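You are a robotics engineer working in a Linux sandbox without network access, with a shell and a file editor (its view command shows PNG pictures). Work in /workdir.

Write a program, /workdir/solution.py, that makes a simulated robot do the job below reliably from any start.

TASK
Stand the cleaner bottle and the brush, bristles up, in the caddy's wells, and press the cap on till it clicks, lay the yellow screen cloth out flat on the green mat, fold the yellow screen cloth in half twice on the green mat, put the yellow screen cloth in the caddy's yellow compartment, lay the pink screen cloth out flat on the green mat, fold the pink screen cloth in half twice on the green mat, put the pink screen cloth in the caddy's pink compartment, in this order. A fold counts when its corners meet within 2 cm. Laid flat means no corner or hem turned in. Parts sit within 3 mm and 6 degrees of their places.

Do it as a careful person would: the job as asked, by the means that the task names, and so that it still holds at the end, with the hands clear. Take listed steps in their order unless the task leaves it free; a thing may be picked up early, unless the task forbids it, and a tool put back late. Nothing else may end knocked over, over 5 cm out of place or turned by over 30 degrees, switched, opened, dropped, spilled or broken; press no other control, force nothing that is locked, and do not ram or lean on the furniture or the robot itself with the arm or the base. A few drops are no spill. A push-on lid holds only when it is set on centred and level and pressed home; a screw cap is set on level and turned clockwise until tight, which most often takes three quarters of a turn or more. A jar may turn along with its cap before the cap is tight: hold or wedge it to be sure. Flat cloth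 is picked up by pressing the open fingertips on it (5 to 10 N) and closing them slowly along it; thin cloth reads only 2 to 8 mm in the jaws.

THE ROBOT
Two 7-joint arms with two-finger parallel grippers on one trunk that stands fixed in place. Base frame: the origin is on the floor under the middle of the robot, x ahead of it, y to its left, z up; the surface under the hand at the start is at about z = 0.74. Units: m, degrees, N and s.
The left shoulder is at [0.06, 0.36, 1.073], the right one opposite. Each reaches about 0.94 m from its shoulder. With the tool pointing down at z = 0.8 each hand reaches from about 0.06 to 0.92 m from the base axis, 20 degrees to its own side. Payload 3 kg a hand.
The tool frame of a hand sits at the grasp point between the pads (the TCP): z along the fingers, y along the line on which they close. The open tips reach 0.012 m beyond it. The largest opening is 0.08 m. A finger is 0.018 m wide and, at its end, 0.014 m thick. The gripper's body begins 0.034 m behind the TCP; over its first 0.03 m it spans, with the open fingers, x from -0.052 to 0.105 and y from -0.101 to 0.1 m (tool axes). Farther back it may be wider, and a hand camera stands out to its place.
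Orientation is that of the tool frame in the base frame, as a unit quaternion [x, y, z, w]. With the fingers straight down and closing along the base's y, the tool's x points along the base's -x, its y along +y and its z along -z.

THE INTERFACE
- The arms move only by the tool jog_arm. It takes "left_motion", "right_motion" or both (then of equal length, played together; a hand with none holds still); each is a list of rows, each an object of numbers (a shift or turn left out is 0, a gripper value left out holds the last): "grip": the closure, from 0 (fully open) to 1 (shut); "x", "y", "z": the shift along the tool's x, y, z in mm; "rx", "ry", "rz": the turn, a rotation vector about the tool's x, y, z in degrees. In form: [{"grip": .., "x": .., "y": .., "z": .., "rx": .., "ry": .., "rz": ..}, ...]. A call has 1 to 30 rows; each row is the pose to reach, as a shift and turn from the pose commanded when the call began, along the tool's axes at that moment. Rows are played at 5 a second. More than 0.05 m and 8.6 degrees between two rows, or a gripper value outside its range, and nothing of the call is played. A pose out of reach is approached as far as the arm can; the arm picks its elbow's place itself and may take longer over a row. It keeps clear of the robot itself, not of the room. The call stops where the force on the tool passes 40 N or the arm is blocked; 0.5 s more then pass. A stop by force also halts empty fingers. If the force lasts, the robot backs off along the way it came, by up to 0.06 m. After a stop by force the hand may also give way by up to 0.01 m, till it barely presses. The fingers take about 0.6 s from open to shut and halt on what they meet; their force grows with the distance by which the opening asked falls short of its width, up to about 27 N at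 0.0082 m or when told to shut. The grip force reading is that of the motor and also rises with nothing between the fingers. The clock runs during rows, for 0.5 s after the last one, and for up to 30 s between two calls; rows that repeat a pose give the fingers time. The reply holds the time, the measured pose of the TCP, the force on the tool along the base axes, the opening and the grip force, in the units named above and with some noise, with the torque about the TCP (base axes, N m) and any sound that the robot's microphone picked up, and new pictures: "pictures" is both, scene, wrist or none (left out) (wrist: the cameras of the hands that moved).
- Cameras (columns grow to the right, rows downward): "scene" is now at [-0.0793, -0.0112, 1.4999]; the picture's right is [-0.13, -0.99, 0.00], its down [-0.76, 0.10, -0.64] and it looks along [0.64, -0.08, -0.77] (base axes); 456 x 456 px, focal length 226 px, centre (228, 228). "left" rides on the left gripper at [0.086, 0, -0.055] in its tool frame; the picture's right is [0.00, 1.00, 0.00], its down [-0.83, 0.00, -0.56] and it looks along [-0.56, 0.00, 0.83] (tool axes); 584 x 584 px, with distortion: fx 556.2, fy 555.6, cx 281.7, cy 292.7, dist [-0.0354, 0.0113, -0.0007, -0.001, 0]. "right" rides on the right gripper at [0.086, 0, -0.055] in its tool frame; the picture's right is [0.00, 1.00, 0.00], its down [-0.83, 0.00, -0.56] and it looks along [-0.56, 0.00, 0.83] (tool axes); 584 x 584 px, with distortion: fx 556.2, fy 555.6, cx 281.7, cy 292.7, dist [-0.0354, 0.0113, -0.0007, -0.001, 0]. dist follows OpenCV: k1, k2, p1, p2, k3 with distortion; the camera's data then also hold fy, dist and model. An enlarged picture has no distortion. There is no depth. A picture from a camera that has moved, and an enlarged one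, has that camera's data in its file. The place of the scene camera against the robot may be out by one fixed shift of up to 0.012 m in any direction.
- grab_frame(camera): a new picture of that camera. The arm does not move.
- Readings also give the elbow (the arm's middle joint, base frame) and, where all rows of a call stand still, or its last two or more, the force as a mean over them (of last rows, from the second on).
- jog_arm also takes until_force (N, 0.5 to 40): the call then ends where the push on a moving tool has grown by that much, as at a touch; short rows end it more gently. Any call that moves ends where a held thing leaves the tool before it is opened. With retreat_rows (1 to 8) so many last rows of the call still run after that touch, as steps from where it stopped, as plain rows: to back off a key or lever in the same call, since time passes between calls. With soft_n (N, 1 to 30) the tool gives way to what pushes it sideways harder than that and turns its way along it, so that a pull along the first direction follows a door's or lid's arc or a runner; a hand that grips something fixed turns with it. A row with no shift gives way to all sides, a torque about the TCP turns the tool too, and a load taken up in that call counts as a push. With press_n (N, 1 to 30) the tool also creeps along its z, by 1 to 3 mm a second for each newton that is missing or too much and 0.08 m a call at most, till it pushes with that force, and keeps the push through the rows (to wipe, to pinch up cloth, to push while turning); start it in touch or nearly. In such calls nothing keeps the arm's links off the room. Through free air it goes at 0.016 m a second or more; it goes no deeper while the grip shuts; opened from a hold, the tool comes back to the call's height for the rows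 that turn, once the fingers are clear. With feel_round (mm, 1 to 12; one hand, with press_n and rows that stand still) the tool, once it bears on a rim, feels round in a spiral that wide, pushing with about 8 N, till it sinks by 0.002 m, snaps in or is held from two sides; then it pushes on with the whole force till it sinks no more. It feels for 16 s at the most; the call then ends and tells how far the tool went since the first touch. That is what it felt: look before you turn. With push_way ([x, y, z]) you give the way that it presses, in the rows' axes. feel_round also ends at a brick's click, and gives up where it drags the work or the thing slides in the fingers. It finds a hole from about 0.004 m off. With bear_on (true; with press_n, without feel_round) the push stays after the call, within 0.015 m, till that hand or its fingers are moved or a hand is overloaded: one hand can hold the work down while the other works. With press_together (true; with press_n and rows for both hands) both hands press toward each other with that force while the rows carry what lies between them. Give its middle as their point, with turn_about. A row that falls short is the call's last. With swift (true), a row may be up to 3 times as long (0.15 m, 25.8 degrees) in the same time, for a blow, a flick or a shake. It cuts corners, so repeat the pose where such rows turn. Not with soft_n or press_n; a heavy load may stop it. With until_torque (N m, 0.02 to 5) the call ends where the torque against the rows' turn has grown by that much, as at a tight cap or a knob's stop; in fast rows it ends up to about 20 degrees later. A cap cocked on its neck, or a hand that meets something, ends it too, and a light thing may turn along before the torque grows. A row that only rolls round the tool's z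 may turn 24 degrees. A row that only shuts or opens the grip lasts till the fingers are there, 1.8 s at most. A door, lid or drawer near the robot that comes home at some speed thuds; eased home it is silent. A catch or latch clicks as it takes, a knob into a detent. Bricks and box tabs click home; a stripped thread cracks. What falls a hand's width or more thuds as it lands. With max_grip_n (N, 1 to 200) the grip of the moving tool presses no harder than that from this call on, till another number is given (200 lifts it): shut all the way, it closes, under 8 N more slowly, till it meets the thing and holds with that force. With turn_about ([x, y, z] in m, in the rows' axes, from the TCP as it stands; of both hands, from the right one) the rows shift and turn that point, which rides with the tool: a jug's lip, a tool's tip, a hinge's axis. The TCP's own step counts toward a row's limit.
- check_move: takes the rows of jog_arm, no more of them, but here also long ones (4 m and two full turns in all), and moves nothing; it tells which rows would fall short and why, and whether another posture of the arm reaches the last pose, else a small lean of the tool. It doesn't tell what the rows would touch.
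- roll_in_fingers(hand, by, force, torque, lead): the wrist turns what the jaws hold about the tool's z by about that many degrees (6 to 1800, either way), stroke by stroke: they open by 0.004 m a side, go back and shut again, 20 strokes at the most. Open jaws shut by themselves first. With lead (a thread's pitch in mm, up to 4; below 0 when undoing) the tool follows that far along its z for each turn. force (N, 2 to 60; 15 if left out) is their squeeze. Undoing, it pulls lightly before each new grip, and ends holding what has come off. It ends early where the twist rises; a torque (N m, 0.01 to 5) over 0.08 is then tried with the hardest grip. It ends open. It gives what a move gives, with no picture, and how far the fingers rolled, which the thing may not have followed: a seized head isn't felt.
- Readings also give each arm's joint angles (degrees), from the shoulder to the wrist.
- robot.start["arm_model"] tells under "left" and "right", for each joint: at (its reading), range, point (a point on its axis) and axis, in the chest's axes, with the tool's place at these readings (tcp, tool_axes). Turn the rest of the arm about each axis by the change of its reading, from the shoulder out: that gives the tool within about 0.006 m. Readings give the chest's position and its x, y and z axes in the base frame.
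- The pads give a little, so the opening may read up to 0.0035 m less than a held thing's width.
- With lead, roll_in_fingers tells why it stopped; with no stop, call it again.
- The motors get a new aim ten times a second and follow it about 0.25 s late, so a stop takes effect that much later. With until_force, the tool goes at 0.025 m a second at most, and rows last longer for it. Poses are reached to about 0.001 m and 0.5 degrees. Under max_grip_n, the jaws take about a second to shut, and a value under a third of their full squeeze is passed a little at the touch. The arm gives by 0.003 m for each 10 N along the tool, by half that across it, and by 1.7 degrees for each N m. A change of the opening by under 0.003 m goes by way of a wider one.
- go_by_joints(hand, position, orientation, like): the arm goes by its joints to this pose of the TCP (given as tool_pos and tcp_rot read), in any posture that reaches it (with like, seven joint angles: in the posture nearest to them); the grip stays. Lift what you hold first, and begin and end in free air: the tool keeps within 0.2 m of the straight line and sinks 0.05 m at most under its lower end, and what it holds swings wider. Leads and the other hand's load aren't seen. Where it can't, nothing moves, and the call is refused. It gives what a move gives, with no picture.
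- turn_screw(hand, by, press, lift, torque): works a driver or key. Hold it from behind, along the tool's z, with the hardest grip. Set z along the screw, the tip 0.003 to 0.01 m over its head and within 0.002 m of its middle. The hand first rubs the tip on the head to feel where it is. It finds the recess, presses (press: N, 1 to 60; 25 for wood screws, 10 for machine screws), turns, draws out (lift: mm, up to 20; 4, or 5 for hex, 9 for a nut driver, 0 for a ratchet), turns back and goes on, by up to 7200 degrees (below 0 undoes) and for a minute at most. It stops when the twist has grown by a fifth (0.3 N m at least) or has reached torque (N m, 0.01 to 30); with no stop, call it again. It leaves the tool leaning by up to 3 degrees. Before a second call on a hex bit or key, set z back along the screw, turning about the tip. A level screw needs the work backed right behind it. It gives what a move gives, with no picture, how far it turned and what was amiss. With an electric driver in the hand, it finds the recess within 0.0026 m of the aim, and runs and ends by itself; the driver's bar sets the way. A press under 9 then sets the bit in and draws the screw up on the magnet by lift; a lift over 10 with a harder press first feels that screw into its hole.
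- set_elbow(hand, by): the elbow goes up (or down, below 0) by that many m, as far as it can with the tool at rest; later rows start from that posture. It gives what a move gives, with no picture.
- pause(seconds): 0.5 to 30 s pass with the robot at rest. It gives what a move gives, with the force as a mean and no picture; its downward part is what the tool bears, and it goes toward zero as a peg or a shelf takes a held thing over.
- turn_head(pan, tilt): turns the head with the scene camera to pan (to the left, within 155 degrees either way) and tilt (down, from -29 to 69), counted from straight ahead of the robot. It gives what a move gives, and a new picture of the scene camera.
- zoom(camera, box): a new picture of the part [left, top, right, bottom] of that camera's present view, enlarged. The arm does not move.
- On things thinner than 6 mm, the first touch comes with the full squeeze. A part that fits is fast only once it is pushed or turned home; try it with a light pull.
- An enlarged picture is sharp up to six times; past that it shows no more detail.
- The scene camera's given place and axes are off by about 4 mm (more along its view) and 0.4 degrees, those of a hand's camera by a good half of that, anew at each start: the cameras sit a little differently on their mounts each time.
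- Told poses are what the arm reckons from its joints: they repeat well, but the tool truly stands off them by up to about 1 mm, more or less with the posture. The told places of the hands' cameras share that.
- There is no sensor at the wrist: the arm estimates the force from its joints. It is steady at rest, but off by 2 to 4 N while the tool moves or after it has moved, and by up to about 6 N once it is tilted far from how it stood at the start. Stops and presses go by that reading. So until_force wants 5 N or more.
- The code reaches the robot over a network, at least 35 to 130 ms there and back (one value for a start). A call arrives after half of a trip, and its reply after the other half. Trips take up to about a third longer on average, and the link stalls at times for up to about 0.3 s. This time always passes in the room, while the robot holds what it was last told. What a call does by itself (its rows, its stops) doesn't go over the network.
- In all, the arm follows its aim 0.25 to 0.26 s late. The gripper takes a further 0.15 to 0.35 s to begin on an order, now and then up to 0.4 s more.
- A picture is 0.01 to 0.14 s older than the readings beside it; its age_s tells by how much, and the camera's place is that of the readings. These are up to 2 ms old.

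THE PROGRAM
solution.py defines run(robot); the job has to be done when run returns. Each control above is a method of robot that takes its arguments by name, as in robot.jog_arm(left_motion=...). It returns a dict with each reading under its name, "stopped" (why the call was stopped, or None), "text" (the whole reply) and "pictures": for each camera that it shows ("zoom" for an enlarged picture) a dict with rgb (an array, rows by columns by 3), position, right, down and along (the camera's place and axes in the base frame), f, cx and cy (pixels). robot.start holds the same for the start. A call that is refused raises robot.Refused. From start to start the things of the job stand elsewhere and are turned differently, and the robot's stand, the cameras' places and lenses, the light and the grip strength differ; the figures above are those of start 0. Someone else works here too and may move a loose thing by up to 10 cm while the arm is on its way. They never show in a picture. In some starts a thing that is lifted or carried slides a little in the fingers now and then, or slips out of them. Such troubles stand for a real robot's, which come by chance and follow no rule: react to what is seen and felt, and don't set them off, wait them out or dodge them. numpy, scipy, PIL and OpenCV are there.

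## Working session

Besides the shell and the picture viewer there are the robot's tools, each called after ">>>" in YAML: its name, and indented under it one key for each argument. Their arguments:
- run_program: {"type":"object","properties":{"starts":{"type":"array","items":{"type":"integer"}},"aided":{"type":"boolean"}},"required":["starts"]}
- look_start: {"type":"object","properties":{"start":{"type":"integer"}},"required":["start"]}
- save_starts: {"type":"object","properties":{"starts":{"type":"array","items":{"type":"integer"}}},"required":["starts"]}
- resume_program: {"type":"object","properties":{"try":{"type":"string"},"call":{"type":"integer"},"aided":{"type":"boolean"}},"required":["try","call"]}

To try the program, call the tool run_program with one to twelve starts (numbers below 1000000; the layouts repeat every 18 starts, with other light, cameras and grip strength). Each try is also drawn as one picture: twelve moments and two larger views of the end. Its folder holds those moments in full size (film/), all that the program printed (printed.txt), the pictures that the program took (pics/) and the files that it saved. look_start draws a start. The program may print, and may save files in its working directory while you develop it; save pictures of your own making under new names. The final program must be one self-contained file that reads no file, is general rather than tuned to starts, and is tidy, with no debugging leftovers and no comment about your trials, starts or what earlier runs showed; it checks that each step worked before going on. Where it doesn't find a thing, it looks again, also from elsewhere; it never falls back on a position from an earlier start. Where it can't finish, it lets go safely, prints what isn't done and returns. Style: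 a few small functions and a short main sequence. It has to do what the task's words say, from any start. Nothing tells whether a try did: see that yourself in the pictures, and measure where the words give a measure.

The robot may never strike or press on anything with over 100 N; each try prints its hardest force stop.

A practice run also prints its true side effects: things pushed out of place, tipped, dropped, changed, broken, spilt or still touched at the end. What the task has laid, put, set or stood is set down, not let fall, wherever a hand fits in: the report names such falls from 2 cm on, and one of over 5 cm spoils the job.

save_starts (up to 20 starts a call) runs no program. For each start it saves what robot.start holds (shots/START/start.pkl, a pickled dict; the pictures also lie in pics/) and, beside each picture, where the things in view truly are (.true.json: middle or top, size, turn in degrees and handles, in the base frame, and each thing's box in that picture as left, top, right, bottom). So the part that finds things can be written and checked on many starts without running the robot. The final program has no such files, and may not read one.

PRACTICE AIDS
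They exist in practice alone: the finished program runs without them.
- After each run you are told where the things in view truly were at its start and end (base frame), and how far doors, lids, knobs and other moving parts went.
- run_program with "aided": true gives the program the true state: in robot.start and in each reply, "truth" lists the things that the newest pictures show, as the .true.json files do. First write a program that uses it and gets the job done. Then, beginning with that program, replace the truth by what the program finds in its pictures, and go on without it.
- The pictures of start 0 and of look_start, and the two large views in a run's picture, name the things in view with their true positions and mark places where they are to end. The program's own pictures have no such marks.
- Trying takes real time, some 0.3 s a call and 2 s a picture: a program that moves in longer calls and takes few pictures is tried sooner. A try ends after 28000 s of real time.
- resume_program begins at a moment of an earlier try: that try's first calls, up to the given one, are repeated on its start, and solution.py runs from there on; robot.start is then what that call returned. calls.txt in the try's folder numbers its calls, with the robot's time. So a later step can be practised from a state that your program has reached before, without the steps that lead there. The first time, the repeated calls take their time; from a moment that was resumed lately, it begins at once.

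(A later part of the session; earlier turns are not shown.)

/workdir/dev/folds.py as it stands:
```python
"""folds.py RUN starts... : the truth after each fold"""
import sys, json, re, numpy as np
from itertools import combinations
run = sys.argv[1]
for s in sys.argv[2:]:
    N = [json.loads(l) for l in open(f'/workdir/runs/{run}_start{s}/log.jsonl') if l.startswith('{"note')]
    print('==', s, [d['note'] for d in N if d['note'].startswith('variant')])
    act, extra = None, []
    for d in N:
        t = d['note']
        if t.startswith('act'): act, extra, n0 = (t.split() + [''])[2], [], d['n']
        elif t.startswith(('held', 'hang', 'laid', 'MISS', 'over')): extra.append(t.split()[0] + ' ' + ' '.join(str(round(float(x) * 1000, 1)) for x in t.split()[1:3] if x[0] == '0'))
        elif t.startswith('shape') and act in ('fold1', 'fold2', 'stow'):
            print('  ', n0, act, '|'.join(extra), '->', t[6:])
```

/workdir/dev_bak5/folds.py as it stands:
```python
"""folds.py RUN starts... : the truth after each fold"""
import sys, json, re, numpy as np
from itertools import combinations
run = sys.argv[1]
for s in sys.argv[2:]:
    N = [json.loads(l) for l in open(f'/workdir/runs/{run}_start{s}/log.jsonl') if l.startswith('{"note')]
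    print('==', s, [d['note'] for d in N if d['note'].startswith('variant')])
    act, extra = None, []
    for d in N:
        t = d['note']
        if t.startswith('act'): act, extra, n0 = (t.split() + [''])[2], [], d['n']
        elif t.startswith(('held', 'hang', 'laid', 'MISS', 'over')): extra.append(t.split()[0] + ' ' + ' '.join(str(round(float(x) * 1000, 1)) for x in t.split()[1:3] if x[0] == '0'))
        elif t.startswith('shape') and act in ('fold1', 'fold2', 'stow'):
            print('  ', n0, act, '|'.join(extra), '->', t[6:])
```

```bash
cd /workdir; cat dev/fold.py
```

```text
# ---------------------------------------------------------------- folding and putting away

# Courses of the hands: the distance to go until the place where they let go of a crease, and the TCP's height
DESCENT = ((0.2, 0.92), (0.16, 0.87), (0.03, 0.775), (0, TOUCH + 0.007))
IRONING = ((-0.008, TOUCH + 0.025), (-0.024, TOUCH + 0.006), (-0.026, TOUCH + 0.002), (-0.026, TOUCH + 0.008))


def middle_line(corners, side):
    """Pinches at the middles of a side and of the one opposite."""
    a, b = ((corners[k] + corners[(k + 1) % 4]) / 2 for k in (side, side + 2))
    return by_hand(*[Spot(end + way * 0.016, heading(way) + 90, np.zeros(2))
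                     for end, way in ((a, unit(b - a)), (b, unit(a - b)))])


def first_creases(bench, corners):
    """The middle lines of a flat cloth that the hands can take, the handier one first."""
    lines = [middle_line(corners, side) for side in (0, 1)]
    return sorted(filter(bench.can_hold, lines), key=lambda spots: abs(pair_angle(spots['left'].at, spots['right'].at)))


def fold_course(bench, gap, angles):
    """The pair's angle, the way of the drag and its end that leave a folded cloth within easy reach."""
    courses = []
    for angle, way in angles:
        ahead = way * towards(angle)
        depths = (0.03, -0.19 if ahead[1] > 0.1 else -0.13)
        end = bench.placed([ahead * 0.08] + [perp(ahead) * side * (gap / 2 + 0.016) + ahead * depth
                                             for side in (1, -1) for depth in depths])
        pairs = [pair(end - ahead * back, angle, gap, TOUCH) for back in (0, DESCENT[0][0])]
        if angle:
            pairs.append(pair(end - ahead * 0.045, -angle, SIZE / 2 - 0.032, TOUCH))
        courses.append((max(strain(hand, pose) for poses in pairs for hand, pose in poses.items()), angle, ahead, end))
    return min(courses, key=lambda course: course[0])[1:]


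def fold(bench, name, angles, press=True):
    """Lifts the cloth by the middle line in the hands, so that it hangs double, and lays it down. Gives the new crease's side."""
    left, right = bench.pose('left')[:2], bench.pose('right')[:2]
    gap = dist(left, right)
    angle, ahead, end = fold_course(bench, gap, angles)
    note(bench, 'held', bench.width('left'), bench.width('right'), angle, ahead.round(1).tolist())

    def at(back, z):
        return pair(end - ahead * back, angle, gap, z, lean(gap))
    lifted = pair((left + right) / 2, pair_angle(left, right), gap, DESCENT[0][1], lean(gap))
    bench.move(in_turn(lifted, at(*DESCENT[0])), speed=0.12, smooth=4, pictures=P['pics'])
    if len(holding(bench, SIDE)) < 2:
        note(bench, 'LOST', bench.width('left'), bench.width('right'))
        bench.places[name] = let_down(bench)
        return None
    bench.move(in_turn(*[at(*point) for point in DESCENT[1:]]), speed=0.1, smooth=4, pictures=P['pics'])
    bench.move({hand: [()] for hand in SIDE}, opening=0.07, pictures=P['pics'])
    bench.move(in_turn(at(0, TOUCH + 0.035)))
    if press:
        bench.move({hand: [()] for hand in SIDE}, opening=0.001)
        bench.move(in_turn(*[at(*point) for point in IRONING]), speed=0.04)
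    bench.move({hand: [(KEEP, KEEP, TOUCH + 0.08)] for hand in SIDE})
    bench.places[name] = end - ahead * 0.045
    return ahead


def pinch_crease(bench, spots, least):
    """Pinches up a ridge along a middle line. True if the fingers stand apart by the least for all its layers."""
    pinch(bench, spots, 0.06, P['force'], 0.005, 0.005)
    if all(least < bench.width(hand) < 0.009 for hand in spots):
        return True
    note(bench, 'MISS', *[bench.width(hand) for hand in spots])
    put_back(bench, spots, 0.06)
    return False


def take_doubled(bench, spots, first):
    """Takes both layers of a doubled cloth by its middle line. True if both hands have them.

    Only at the crease do the layers rise together, so the hand there pinches first. Lifting its pinch
    draws the ridge through to the open hem, where the other hand closes on it without pressing.
    """
    second = other_hand(first)
    if not (hover(bench, spots, 0.06) and pinch_crease(bench, {first: spots[first]}, 0.0033)):
        return False
    for lift in (0.04, 0.052):
        bench.move({first: [(KEEP, KEEP, TOUCH + lift)] * 2, second: [(KEEP, KEEP, TOUCH + 0.04)]}, speed=0.06, opening=None)
        bench.move({first: [(KEEP, KEEP, TOUCH + 0.006)]}, speed=0.06)
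        bench.move({second: [(KEEP, KEEP, TOUCH + 0.006)]}, opening=0.06, pictures=P.get('tentpics'))
        snap(bench, second, 'tent')
        bench.move({second: [()]}, opening=0.02)
        bench.move({second: [()]}, opening=0, max_grip_n=P['grip'])
        snap(bench, second, f'w{bench.width(second) * 1000:.1f}')
        if 0.0038 < bench.width(second) < 0.009:
            return True
        note(bench, 'MISS', bench.width(first), bench.width(second))
        bench.move({second: [()]}, opening=0.06)
    smooth_out(bench, {first: np.zeros(2)}, 0.06, 7)
    bench.move({second: [(KEEP, KEEP, TOUCH + 0.08)]})
    return False


def fold_in_half(bench, name, corners):
    """Folds a flat cloth and lays it aslant, so that both hands get at its new middle line. Gives its corners and crease."""
    spots = first_creases(bench, corners)[0]
    show(bench, spots, 'fold1')
    if not (hover(bench, spots, 0.06) and pinch_crease(bench, spots, 0.0009)):
        return None
    crease = fold(bench, name, list(product((-45, 45), (1, -1))), P['iron1'])
    ring = bench.find_cloth(name, 0.45)
    if crease is not None and ring is not None and has_shape(ring, SIZE / 2, SIZE, P['ftol']):
        return quad(ring), crease
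    return None


def fold_again(bench, name, corners, first_crease):
    """Folds a doubled cloth. Gives the corners and the crease of the packet."""
    for _ in range(3):
        spots = middle_line(corners, int(np.argmax(side_lengths(corners)[:2])))
        if not bench.can_hold(spots):
            break
        show(bench, spots, 'fold2')
        taken = take_doubled(bench, spots, max(SIDE, key=lambda hand: spots[hand].at @ first_crease))
        crease = fold(bench, name, [(0, -1)]) if taken else None
        ring = bench.find_cloth(name, 0.45)
        if ring is None or not has_shape(ring, SIZE / 2, SIZE if crease is None else SIZE / 2, P['ftol']):
            break
        corners = quad(ring)
        if crease is not None:
            return corners, crease
    return None


def take_packet(bench, corners, crease, depth):
    """Takes the folded cloth by the middle of its last crease and lifts it till it hangs. True if it is held."""
    k = max(range(4), key=lambda k: (corners[k] + corners[(k + 1) % 4]) @ crease)
    middle, ahead = (corners[k] + corners[(k + 1) % 4]) / 2, -perp(unit(corners[(k + 1) % 4] - corners[k]))
    yaw = wrap(heading(ahead) + 90, 80, 180)
    show(bench, {}, 'stow')
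    nip(bench, middle + ahead * (0.022 - depth), yaw, 0.044, -ahead * 0.016, P['roll'] * np.sign(towards(yaw - 90) @ ahead))
    note(bench, 'held', bench.width('right'))
    if bench.width('right') < 0.0039:
        smooth_out(bench, {'right': ahead * 0.016}, 0.044, 5)
        return False
    bench.move({'right': [(*(middle - ahead * 0.07), 0.85, KEEP, KEEP, 0), (*(middle - ahead * 0.12), 0.93)]}, speed=0.1, smooth=3, pictures=P['pics'])
    return bool(holding(bench, ['right']))


def lay_in(bench, name):
    """Lays the hanging cloth into its compartment, from the far wall to the near one."""
    centre, along = in_caddy(bench.caddy, np.add(COMPARTMENTS[name], (0, 0.005))), towards(bench.caddy[2])
    course = [(*(centre + along * x), z, bench.caddy[2] + 90, -12, roll) for x, z, roll in P['course']]
    bench.move({'right': course[:1]}, speed=0.12, smooth=4, pictures=P['pics'])
    note(bench, 'over', bench.width('right'), round(dist(bench.pose('right'), course[0]), 3))
    bench.move({'right': course[1:]}, speed=0.08, smooth=3, pictures=P['pics'])
    bench.move({'right': [()]}, opening=0.03, pictures=P['pics'])
    bench.move({'right': [(KEEP, KEEP, 0.92)]})


def stow(bench, name, corners, crease):
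    """Puts the folded cloth into its compartment. True if it is seen there, still folded."""
    bench.look_at_caddy(0.47, 90, -26)
    for depth in (0.025, 0.021, 0.028):
        if take_packet(bench, corners, crease, depth):
            break
        ring = bench.find_cloth(name, 0.45)
        if ring is None or not has_shape(ring, SIZE / 2, SIZE / 2, P['ftol']):
            return False
        corners = quad(ring)
    else:
        return False
    lay_in(bench, name)
    ring = bench.cloth_in_caddy(name)
    show(bench, {}, 'stowed')
    walls = in_caddy(bench.caddy, rectangle(COMPARTMENTS[name], 0.104, 0.102))
    if ring is not None and 0.19 < area(ring) / SIZE ** 2 < 0.36 and all(depth_in(walls, point) > 0 for point in ring):
        return True
    fetch_back(bench, name)
    return False


def put_away(bench, name):
    """Lays a cloth flat, folds it twice and stows it. After a step that went wrong it begins anew."""
    for _ in range(P['attempts']):
        half = fold_in_half(bench, name, lay_flat(bench, name))
        packet = half and fold_again(bench, name, *half)
        if packet and stow(bench, name, *packet):
            return
    raise Failed(f'the {name} cloth does not stay neatly folded')
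```

```bash
cd /workdir; cat dev/cloth.py; cat dev/hooks.py dev/logger.py dev/x1.py dev/v0.py
```

```text
# ---------------------------------------------------------------- reading a cloth's outline

SIZE = 0.295        # side of a cloth
SPAN = 0.056        # opening with which one layer is pinched up
P = dict(roll=4, force=10, over=0.01, h=0.018, back=0.0, tilt=15, apart=0.0, loose=0.006, ajar=0.013, grip=20, pics=None, kitpics=None, rounds=20, slack=0.0004, ftol=0.016, attempts=3, iron1=1, cap=1000,
         course=((0.125, 0.94, -35), (0.115, 0.897, -35), (0.06, 0.885, -30), (0, 0.84, -20), (-0.045, 0.8, -8), (-0.056, 0.768, 0)))
STEP = 0.002        # spacing of an outline's points

Tip = namedtuple('Tip', 'index at edges runs corner')
Spot = namedtuple('Spot', 'at across shift')
Hold = namedtuple('Hold', 'worth spots body corner_hand length')


def area(ring):
    return cross(ring, np.roll(ring, -1, axis=0)).sum() / 2


def centre_of(ring):
    weights = cross(ring, np.roll(ring, -1, axis=0))
    return weights @ (ring + np.roll(ring, -1, axis=0)) / (3 * weights.sum())


def evened(outline):
    """The outline smoothed, counter-clockwise and in even steps."""
    ring = gaussian_filter1d(outline if area(outline) > 0 else outline[::-1], 1.5, axis=0, mode='wrap')
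    ring = np.vstack([ring, ring[:1]])
    length = np.r_[0, np.cumsum(np.linalg.norm(np.diff(ring, axis=0), axis=1))]
    return np.array([np.interp(np.arange(0, length[-1], STEP), length, column) for column in ring.T]).T


def largest(plan, mask):
    """The outline of a mask's largest patch, if that is large enough for a cloth."""
    return next((evened(outline) for outline in plan.outlines(mask)[:1] if abs(area(outline)) > 0.003), None)


def depth_in(ring, point):
    """How far a point lies inside an outline; below zero outside."""
    return cv2.pointPolygonTest(ring.astype(np.float32), (float(point[0]), float(point[1])), True)


def stretch_of(ring, first, last):
    way = 1 if last >= first else -1
    return ring[np.arange(first, last + way, way) % len(ring)]


def bow(part):
    """How far the points of a piece of outline lie to the left of its chord."""
    return cross(unit(part[-1] - part[0]), part - part[0])


def straight_run(ring, index, way):
    """How far the outline goes on from a tip without a marked bend."""
    for count in range(16, 220, 2):
        part = stretch_of(ring, index + 8 * way, index + count * way)
        turn = unit(part[-1] - part[-7]) @ unit(part[-1] - part[0])
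        if abs(bow(part)).max() > 0.003 + 0.05 * count * STEP or (turn < 0.7 and abs(bow(part)).max() > 0.007):
            break
    return (count - 6) * STEP


def tips(ring):
    """The outline's convex points; corner tells from 0 to 1 how much one looks like a corner of the cloth."""
    def bend(count):
        before, after = ring - np.roll(ring, count, axis=0), np.roll(ring, -count, axis=0) - ring
        return np.degrees(np.arctan2(cross(before, after), (before * after).sum(axis=1)))
    turn = (bend(6) + bend(11) + bend(16)) / 3
    found = []
    for i in np.flatnonzero((turn > 28) & (turn == maximum_filter1d(turn, 25, mode='wrap'))):
        sides = [stretch_of(ring, i + 9 * way, i + 30 * way) for way in (-1, 1)]
        edges = [unit(side[-1] - side[0]) for side in sides]
        angle = np.degrees(np.arccos(np.clip(edges[0] @ edges[1], -1, 1)))
        meet = sides[0][0] + edges[0] * cross(sides[1][0] - sides[0][0], edges[1]) / (cross(*edges) + 1e-9)
        crooked = sum(abs(bow(side)).max() for side in sides)
        corner = np.exp(-((angle - 90) / 24) ** 2 - (dist(meet, ring[i]) / 0.028) ** 2) / (1 + (crooked / 0.005) ** 2)
        found.append(Tip(i, meet if corner > 0.3 else ring[i], edges, [straight_run(ring, i, way) for way in (-1, 1)], corner))
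    return found


def hem_spot(at, inward):
    """A pinch across a hem. The inner finger stands still and the outer one draws the hem towards it."""
    return Spot(at + inward * (SPAN / 2 + P['over']), heading(inward), inward * SPAN / 2)


def widened(spot, span):
    return Spot(spot.at + spot.shift * (span / SPAN - 1), spot.across, spot.shift * span / SPAN)


def corner_spot(tip, side):
    edge = tip.edges[side]
    return hem_spot(tip.at + 0.014 * edge, perp(edge) * (1 if side else -1))


def edge_spot(ring, index):
    part = stretch_of(ring, index - 8, index + 8)
    return hem_spot(part[8], perp(unit(part[-1] - part[0])))


def tip_spots(tip):
    """Ways to take hold at a tip. Flat cloth only rises between fingers that close along its threads."""
    if tip.corner > 0.3:
        return [corner_spot(tip, side) for side in (0, 1)]
    inward = unit(tip.edges[0] + tip.edges[1])
    return [Spot(tip.at + 0.028 * inward, heading(inward) + 90, np.zeros(2))]


def by_hand(*spots):
    return dict(zip(SIDE, sorted(spots, key=lambda spot: -spot.at[1])))


def on_cloth(ring, spot):
    return depth_in(ring, spot.at + spot.shift * 1.2) > 0


def corner_holds(ring, found):
    """Two-hand holds at both corners of a hem."""
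    for a, b in permutations([tip for tip in found if tip.corner > 0.12], 2):
        hem = stretch_of(ring, a.index, a.index + (b.index - a.index) % len(ring))
        length, waves = len(hem) * STEP, bow(hem)
        if 0.24 < length < SIZE + 0.035 and dist(a.at, b.at) > 0.2 and -0.022 < waves.min() and waves.max() < 0.045:
            first, second = corner_spot(a, 1), corner_spot(b, 0)
            worth = 3 * np.sqrt(a.corner * b.corner) * np.exp(-((length - SIZE) / 0.05) ** 2) / (1 + np.ptp(waves) / 0.04)
            yield Hold(worth, by_hand(first, second), unit(first.shift + second.shift), None, SIZE - 0.028)


def hem_holds(ring, found):
    """Two-hand holds on a hem: at one of its corners, and as far along it as it lies open."""
    for tip, side in product(found, (0, 1)):
        first, way = corner_spot(tip, side), 2 * side - 1
        if tip.runs[side] < SIZE + 0.02 and on_cloth(ring, first):
            for reach in np.arange(min(tip.runs[side] - 0.025, 0.25), 0.115, -0.02):
                second = edge_spot(ring, tip.index + way * int(reach / STEP))
                spots = by_hand(first, second)
                hand = 'left' if spots['left'] is first else 'right'
                if on_cloth(ring, second):
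                    yield Hold((0.1 + 0.9 * tip.corner) * (reach / 0.24) ** 1.5, spots, unit(first.shift), hand, reach)


def cross_holds(ring, found):
    """Two-hand holds at far ends. Opposite corners would only double the cloth into a triangle."""
    for a, b in permutations(found, 2):
        length = dist(a.at, b.at)
        seconds = tip_spots(b) if length < 0.36 else [edge_spot(ring, b.index + count) for count in (-40, 40)]
        for first, second in product(tip_spots(a), seconds):
            if dist(first.at, second.at) > 0.2:
                yield Hold(min(length, 0.36) * (0.3 + 0.5 * a.corner) * (0.8 + 0.2 * b.corner), by_hand(first, second), None, None, 0.34)


def quad(ring):
    """Corners, counter-clockwise, of the four straight sides that fit an outline."""
    box = cv2.boxPoints(cv2.minAreaRect(ring.astype(np.float32))).astype(float)
    box = box if area(box) > 0 else box[::-1]
    lines = []
    for a, b in zip(box, np.roll(box, -1, axis=0)):
        along = unit(b - a)
        part, depth = (ring - a) @ along / dist(a, b), cross(along, ring - a)
        near = ring[(part > 0.1) & (part < 0.9) & (depth < 0.4 * abs(cross(along, box - a)).max())]
        near = near if len(near) > 5 else np.array([a, b])
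        lines.append(cv2.fitLine(near.astype(np.float32) * 1000, cv2.DIST_L1, 0, 0.01, 0.001).ravel())
    return np.array([(p[2:] + p[:2] * cross(q[2:] - p[2:], q[:2]) / cross(p[:2], q[:2])) / 1000
                     for p, q in zip(np.roll(lines, 1, axis=0), lines)])


def side_lengths(corners):
    return np.linalg.norm(np.roll(corners, -1, axis=0) - corners, axis=1)


def misfit(ring, corners):
    """How far an outline strays from a four-sided figure, a missing corner included."""
    stray = max(abs(depth_in(corners, point)) for point in ring[::2])
    return max(stray, *(np.linalg.norm(ring - corner, axis=1).min() for corner in corners))


def has_shape(ring, short, long, slack):
    """Whether an outline is a rectangle of that size."""
    corners = quad(ring)
    sides = side_lengths(corners).reshape(2, 2)
    sides = sides[:, np.argsort(sides.sum(axis=0))]
    return misfit(ring, corners) < slack and abs(sides - (short, long)).max() < slack

def truth(r, name):
    for a in (r.get('truth') or []) if isinstance(r, dict) else (r or []):
        if a['name'] == name: return a
def note(bench, *a):
    bench.robot.note(*a)
_S = {'n': 0}
def seen(bench, name, ring, plan=None):
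    if ring is None: return
    show(bench, {}, '')
    plan, found = plan or bench.plan, tips(ring)
    im = np.ascontiguousarray(plan.rgb[..., ::-1])
    px = lambda p: tuple(int(v) for v in plan.pixels(np.asarray(p)[:2])[0])
    for q in ring[::2]: cv2.circle(im, px(q), 0, (255, 255, 255), -1)
    t = truth(bench.robot.last_truth, name + ' screen cloth')
    if t:
        for k in t['own_corners']: cv2.circle(im, px(k), 6, (0, 0, 255), 2)
    for tip in found:
        if tip.corner > 0.2: cv2.putText(im, f'{tip.corner:.1f}', px(tip.at), 0, 0.7, (255, 255, 255), 2)
    Q = quad(ring)
    D = t and sorted(round(1000 * np.linalg.norm(np.subtract(a, b))) for a, b in combinations(t['own_corners'], 2))
    bench.robot.note('shape', _S['n'], name, t and t['lies_open'], D, (side_lengths(Q) * 1000).round().astype(int).tolist(), round(misfit(ring, Q) * 1000))
    _S.update(im=im, px=px, name=name, c=(ring.min(0) + ring.max(0)) / 2, txt=f"{t['lies_open'] if t else ''} a{area(ring) / SIZE ** 2:.2f} m{misfit(ring, Q) * 1000:.0f}")
    bench.robot.note('seen', _S['n'], name, _S['txt'], t and t['own_corners'], side_lengths(Q).round(3).tolist(), round(bench.state['time']))
    np.save(f'ring{_S["n"]}.npy', ring)
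def show(bench, spots, text):
    if 'im' not in _S: return
    im, px = _S.pop('im'), _S['px']
    for h, s in spots.items():
        d = towards(s.across) * 0.028
        cv2.line(im, px(s.at - d), px(s.at + d), (255, 0, 0) if h == 'left' else (255, 255, 0), 4)
    u, v = np.clip(px(_S['c']), 240, im.shape[0] - 240)
    im = np.ascontiguousarray(im[v - 240:v + 240, u - 240:u + 240][::-1, ::-1]) if False else np.ascontiguousarray(im[v - 240:v + 240, u - 240:u + 240])
    cv2.putText(im, _S['txt'] + ' ' + text, (5, 470), 0, 0.9, (255, 255, 255), 2)
    cv2.imwrite(f'o{_S["n"]}.jpg', im)
    bench.robot.note('act', _S['n'], text)
    _S['n'] += 1
MATS = {0:(.657,-.225),1:(.557,-.075),2:(.657,-.175),3:(.607,-.075),4:(.607,-.125),5:(.707,-.075),6:(.657,-.125),7:(.507,-.075),8:(.657,-.175),9:(.607,-.125),10:(.607,-.025),11:(.607,-.125),12:(.657,-.025),13:(.707,-.075),14:(.557,-.075),15:(.657,-.075),16:(.607,-.025),17:(.557,-.175)}
def resumed(robot):
    """Bench for a resumed try; KNOWN is generated by dev/known.py."""
    robot = Logged(robot); bench = Bench(robot)
    p = np.r_[robot.start['left_tool_pos'], robot.start['right_tool_pos'], robot.start['time'] * 0.01]
    k = min(KNOWN, key=lambda k: np.abs(np.array(k['key']) - p).sum())
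    mx, my = MATS[k['start'] % 18]
    bench.mat = (mx - 0.25, mx + 0.25, my + 0.585); bench.caddy = np.array([*k['caddy'][:2], k['caddy'][2] + 90])
    bench.errors = {h: np.array(e) for h, e in k['errors'].items()}
    note(bench, 'errors', k['errors']); note(bench, 'caddy', k['caddy'])
    return robot, bench, k['start'], k['tag']

NAMES = {'bottle': 'screen cleaner bottle', 'brush': 'dusting brush', 'cap': 'bottle cap'}
def check(bench, tag, found):
    o = []
    for k, foot in found.items():
        t = truth(bench.robot.last_truth, NAMES[k])
        o.append(f"{k} {((foot[:2] - t['centre'][:2]) * 1000).round(1).tolist()} z{t['foot_top_z'][0]} t{t['tilt']}" if t else f'{k} {foot.round(3).tolist()}')
    c = truth(bench.robot.last_truth, 'cleaning caddy')
    if c and tag == 'survey': o.append(f"caddy {((bench.caddy - (*c['centre'][:2], c['yaw'] + 90)) * (1000, 1000, 1)).round(1).tolist()}")
    note(bench, tag, ' '.join(o))

def dump(bench):
    if bench.errors and 'dumped' not in _S:
        _S['dumped'] = 1
        note(bench, 'errors', {h: e.round(5).tolist() for h, e in bench.errors.items()}); note(bench, 'mat', np.round(bench.mat, 3).tolist())

_K = [0]
def snap(bench, cam, tag):
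    if not P.get('snaps'): return
    im = bench.robot.grab_frame(camera=cam)['pictures'][cam]['rgb']
    im = np.ascontiguousarray(im[290:584, 60:504, ::-1]).astype(np.uint8)
    cv2.putText(im, tag, (60, 30), 0, 0.9, (255, 255, 255), 2)
    cv2.imwrite(f's{_K[0]}.png', im); _K[0] += 1
_R = []
def draw(bench):
    if not P.get('draw'): return
    if not _R: _R.append(np.random.default_rng(int(abs(bench.robot.start['left_tool_pos'][0] * 1e5 + bench.robot.start['right_tool_pos'][1] * 1e4))))
    V = {k: v[_R[0].integers(len(v))] for k, v in P['draw'].items()}
    P.update(V); note(bench, 'draw', _json.dumps(V))

import json as _json, time as _time
class Logged:
    """Development wrapper: writes every call and reply to log.jsonl."""
    def __init__(self, robot):
        self._r = robot; self.start = robot.start; self.Refused = robot.Refused
        self._f = open('log.jsonl', 'w'); self._n = 0; self._t = 0; self.last_truth = robot.start.get('truth')
    def note(self, *a):
        self._f.write(_json.dumps({'note': ' '.join(str(x) for x in a), 'n': self._n}) + '\n'); self._f.flush()
    def __getattr__(self, name):
        fn = getattr(self._r, name)
        def call(**kw):
            if self._t > P['cap']: P['cap'] = 1e9; raise Failed('time cap')
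            r = fn(**kw); self._t = r.get('time', self._t)
            self._n += 1
            if r.get('truth'): self.last_truth = r['truth']
            d = {k: v for k, v in r.items() if k not in ('pictures', 'truth', 'arm_model')}
            if r.get('truth'): d['truth'] = [t for t in r['truth'] if 'shirt' not in t['name']]
            a = {k: (v if not k.endswith('_motion') else [len(v), v[-1]]) for k, v in kw.items()}
            self._f.write(_json.dumps({'n': self._n, 'call': name, 'args': a, 'reply': d, 'pics': list(r.get('pictures') or {})}, default=lambda o: np.asarray(o).tolist()) + '\n'); self._f.flush()
            return r
        return call

def layout(robot):
    L = {0: [0.689, -0.432], 1: [0.597, -0.235], 2: [0.675, -0.334], 3: [0.591, -0.241], 4: [0.638, -0.298], 5: [0.726, -0.244], 6: [0.636, -0.284], 7: [0.521, -0.233], 8: [0.7, -0.334], 9: [0.605, -0.295], 10: [0.677, -0.184], 11: [0.591, -0.297], 12: [0.635, -0.235], 13: [0.727, -0.235], 14: [0.576, -0.256], 15: [0.693, -0.237], 16: [0.58, -0.187], 17: [0.58, -0.352]}
    c = [a for a in robot.start['truth'] if a['name'] == 'cleaning caddy'][0]['centre'][:2]
    return min(L, key=lambda i: abs(L[i][0] - c[0]) + abs(L[i][1] - c[1]))

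def run(robot):
    robot = Logged(robot); bench = Bench(robot); name = 'yellow'
    P.update(snaps=1, cap=520, iron1=layout(robot) % 2, draw=dict(apart=(0, 0.014), h=(0.018, 0.028), tilt=(15, 21), ajar=(0.013, 0.005), back=(0, 0.012), loose=(0.006, 0)))
    try:
        bench.find_bearings(); dump(bench)
        bench.other = move_aside(bench, 'pink')
        lay_flat(bench, name)
        for k in range(4):
            if bench.state['time'] > 300: break
            ring = on_the_mat(bench, name) if k else np.load(f'ring{_S["n"]}.npy')
            if k == 1:
                show(bench, {}, 'turn'); bench.places[name] = turn_on_mat(bench, ring, 90 if layout(robot) % 4 < 2 else -90); continue
            handy = [h for h in ranked_holds(ring, False, np.zeros(2)) if bench.can_hold(h.spots)]
            if not handy: break
            show(bench, handy[0].spots, f'C{handy[0].worth:.1f}')
            m = spread(bench, handy[0], SPAN)
            if m is not None: bench.places[name] = m
        half = fold_in_half(bench, name, lay_flat(bench, name))
        packet = half and fold_again(bench, name, *half)
        if packet:
            corners, crease = packet
            if take_packet(bench, corners, crease, 0.025):
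                snap(bench, 'right', 'packet'); note(bench, 'packet', truth(bench.robot.last_truth, 'yellow screen cloth')['own_corners'])
                p = bench.pose('right')[:2]
                bench.move({'right': [(*(p + crease * 0.04), 0.87), (*(p + crease * 0.17), 0.765)]}, speed=0.1)
    except (Failed, robot.Refused) as trouble:
        print('Stopped', trouble)
    show(bench, {}, 'end')
    bench.move({hand: [()] for hand in SIDE}, opening=0.08)
    bench.move({hand: [(KEEP, KEEP, max(bench.pose(hand)[2], 1.0))] for hand in SIDE}, opening=0.08)

def vary(robot):
    pass
```

```bash
cd /workdir; cat dev/snaps.py; cat dev/h7.py; python3 dev/snaps.py 047_start52 047_start53 047_start54 047_start55 047_start56 047_start57 047_start58; python3 dev/folds.py 047 52 53 54 55 56 57 58
```

```text
import sys, glob, cv2, numpy as np
rows = []
for run in sys.argv[1:]:
    fs = sorted(glob.glob(f'/workdir/runs/{run}*/s*.png'), key=lambda f: int(f.split('/s')[-1][:-4]))
    ims = [cv2.resize(cv2.imread(f), (266, 176), interpolation=cv2.INTER_AREA) for f in fs]
    ims += [np.zeros_like(ims[0])] * (-len(ims) % 5)
    rows += [np.hstack(ims[i:i + 5]) for i in range(0, len(ims), 5)]
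cv2.imwrite('/workdir/view/a.png', np.vstack(rows))

_K = [0]
def snap(bench, tag, cam='left'):
    im = bench.robot.grab_frame(camera=cam)['pictures'][cam]['rgb']
    im = np.ascontiguousarray(im[290:584, 60:504, ::-1]).astype(np.uint8)
    cv2.putText(im, tag, (60, 30), 0, 0.9, (255, 255, 255), 2)
    cv2.imwrite(f's{_K[0]}.png', im); _K[0] += 1
    t = truth(bench.robot.last_truth, 'yellow screen cloth'); K = np.array(t['own_corners'])
    mid = (bench.pose('left')[:2] + bench.pose('right')[:2]) / 2; u = unit(bench.pose('left')[:2] - bench.pose('right')[:2])
    L = np.c_[(K[:, :2] - mid) @ u, (K[:, :2] - mid) @ perp(u), K[:, 2] - TABLE]
    print(tag, max(round(1000 * np.linalg.norm(K[i] - K[j])) for i, j in combinations(range(4), 2)), str((L * 1000).round().astype(int).tolist()).replace(' ', ''), bench.width('left'), bench.width('right'))

def run(robot):
    robot, bench, start, tag = resumed(robot)
    V = dict(s1=0.06, f1=10, e1=0.003, toward=0.0, lift=0.03, back=None, s2=0.044, f2=8, e2=0.003, pre=0, z2=0.004, inset=0, way=((0.2, 0.92, 0), (0.16, 0.87, 0), (0.03, 0.775, 0), (0, TOUCH + 0.007, 0)), lay=1, v=0.1)
    V.update(VAR); P.update(VAR); print(VAR)
    bench.places['yellow'] = np.array([0.57, 0.1])
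    corners = quad(bench.find_cloth('yellow', 0.45))
    spots = middle_line(corners, int(np.argmax(side_lengths(corners)[:2])))
    late = min(SIDE, key=lambda hand: spots[hand].at @ towards(-45)); first = 'left' if late == 'right' else 'right'
    left, right = spots['left'].at, spots['right'].at
    gap, angle = dist(left, right), pair_angle(left, right)
    way = unit(spots[late].at - spots[first].at)
    bench.move({'left': [bench.rest_pose('left')]})
    bench.move(in_turn(pair((left + right) / 2, angle, gap, TOUCH + 0.07, lean(gap))), opening=V['s1'], max_grip_n=200)
    bench.move({late: [(*(spots[late].at - way * V['inset']), TOUCH + 0.04)]}, opening=V['s2'])
    bench.move({first: [(KEEP, KEEP, TOUCH + 0.008)]}, speed=0.16)
    slide(bench, {first: np.zeros(2)}, V['s1'], 0.013, 0.005, V['f1'])
    squeeze(bench, [first], 0.001, V['e1'])
    if V['pre']:
        bench.move({late: [(KEEP, KEEP, TOUCH + V['pre'])]})
    bench.move({first: [(*(spots[first].at + way * V['toward']), TOUCH + V['lift'])]}, speed=0.06)
    if V['back'] is not None:
        bench.move({first: [(*spots[first].at, TOUCH + V['back'])]}, speed=0.06)
    if V['f2']:
        bench.move({late: [(KEEP, KEEP, TOUCH + 0.006)]})
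        slide(bench, {late: np.zeros(2)}, V['s2'], 0.013, 0.005, V['f2']); snap(bench, 'slid2', late)
        squeeze(bench, [late], 0.008, V['e2'])
    else:
        bench.move({late: [(KEEP, KEEP, TOUCH + V['z2'])]})
        bench.move({late: [()]}, opening=0.02)
        bench.move({late: [()]}, opening=0, max_grip_n=20)
    snap(bench, 'held', late)
    a2, ahead, end = fold_course(bench, gap, [(0, -1)])
    lifted = pair((left + right) / 2, angle, gap, DESCENT[0][1], lean(gap))
    course = [leaning(pair(end - ahead * back, a2, gap, z, lean(gap)), ahead, -roll) for back, z, roll in V['way']]
    bench.move(in_turn(lifted, course[0]), speed=0.12, smooth=4); snap(bench, 'hang', late)
    if V['lay']:
        bench.move(in_turn(*course[1:-2]), speed=V['v'], smooth=4)
        bench.move(in_turn(*course[-2:]), speed=V['v'], smooth=4); snap(bench, 'low', late)
        bench.move({hand: [()] for hand in SIDE}, opening=0.07)
        bench.move({hand: [(KEEP, KEEP, TOUCH + 0.04)] for hand in SIDE}); snap(bench, 'laid', late)
        if V.get('iron'):
            bench.move({hand: [()] for hand in SIDE}, opening=0.001)
            ways = [pair(end + ahead * x, a2, gap + V.get('wider', 0), TOUCH + z, lean(gap)) for x, z in V['iron']]
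            bench.move(in_turn(ways[0]), speed=0.1); snap(bench, 'over', late)
            bench.move(in_turn(*ways[1:]), speed=0.03); snap(bench, 'ironed', late)
            bench.move(in_turn(pair(end + ahead * V['iron'][-1][0], a2, gap, TOUCH + 0.04, lean(gap))), speed=0.05)
            bench.move(in_turn(pair(end, a2, gap, TOUCH + 0.04, lean(gap))), opening=0.07); snap(bench, 'after', late)
== 52 []
   157 fold1 held 2.6 2.6 -> 15 yellow 0.5 [13, 15, 284, 290, 298, 304] [148, 300, 145, 304] 4
   167 fold2 MISS 4.8 13.9|held 4.8 5.0 -> 16 yellow 0.28 [10, 15, 16, 16, 28, 29] [148, 154, 155, 163] 12
== 53 []
   107 fold1 held 2.7 2.7 -> 11 yellow 0.53 [5, 6, 292, 294, 297, 299] [151, 299, 151, 300] 7
   119 fold2 MISS 3.9 0.0|MISS 4.2 12.9 -> 12 yellow 0.43 [2, 17, 251, 252, 265, 266] [154, 218, 154, 272] 17
== 54 []
   83 fold1 held 2.5 2.5 -> 9 yellow 0.52 [6, 6, 293, 294, 297, 298] [146, 297, 147, 297] 5
   93 fold2 held 5.0 5.0 -> 10 yellow 0.28 [4, 6, 11, 11, 12, 12] [150, 148, 158, 151] 6
== 55 []
   119 fold1 held 2.4 2.8 -> 12 yellow 0.54 [4, 9, 294, 294, 296, 296] [150, 301, 150, 302] 3
   133 fold2 held 4.8 5.6 -> 13 yellow 0.27 [3, 6, 7, 9, 11, 12] [158, 151, 149, 150] 4
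== 56 []
   117 fold1 held 2.6 2.6 -> 12 yellow 0.52 [5, 12, 289, 291, 299, 301] [148, 297, 146, 299] 6
   128 fold2 held 7.2 4.8 -> 13 yellow 0.28 [2, 7, 7, 8, 11, 13] [149, 152, 151, 155] 6
== 57 []
   151 fold1 held 2.6 2.6 -> 17 yellow 0.53 [6, 7, 288, 291, 291, 294] [149, 301, 150, 295] 4
   163 fold2 MISS 4.5 2.6|held 4.2 4.5 -> 18 yellow 0.28 [3, 12, 15, 17, 29, 31] [154, 157, 164, 149] 15
== 58 []
   136 fold1 held 2.5 2.9 -> 13 yellow 0.53 [6, 7, 293, 296, 298, 301] [148, 297, 149, 302] 4
   146 fold2 MISS 4.7 2.9|held 4.0 4.7 -> 14 yellow 0.27 [8, 12, 21, 22, 30, 31] [154, 148, 172, 150] 14
```

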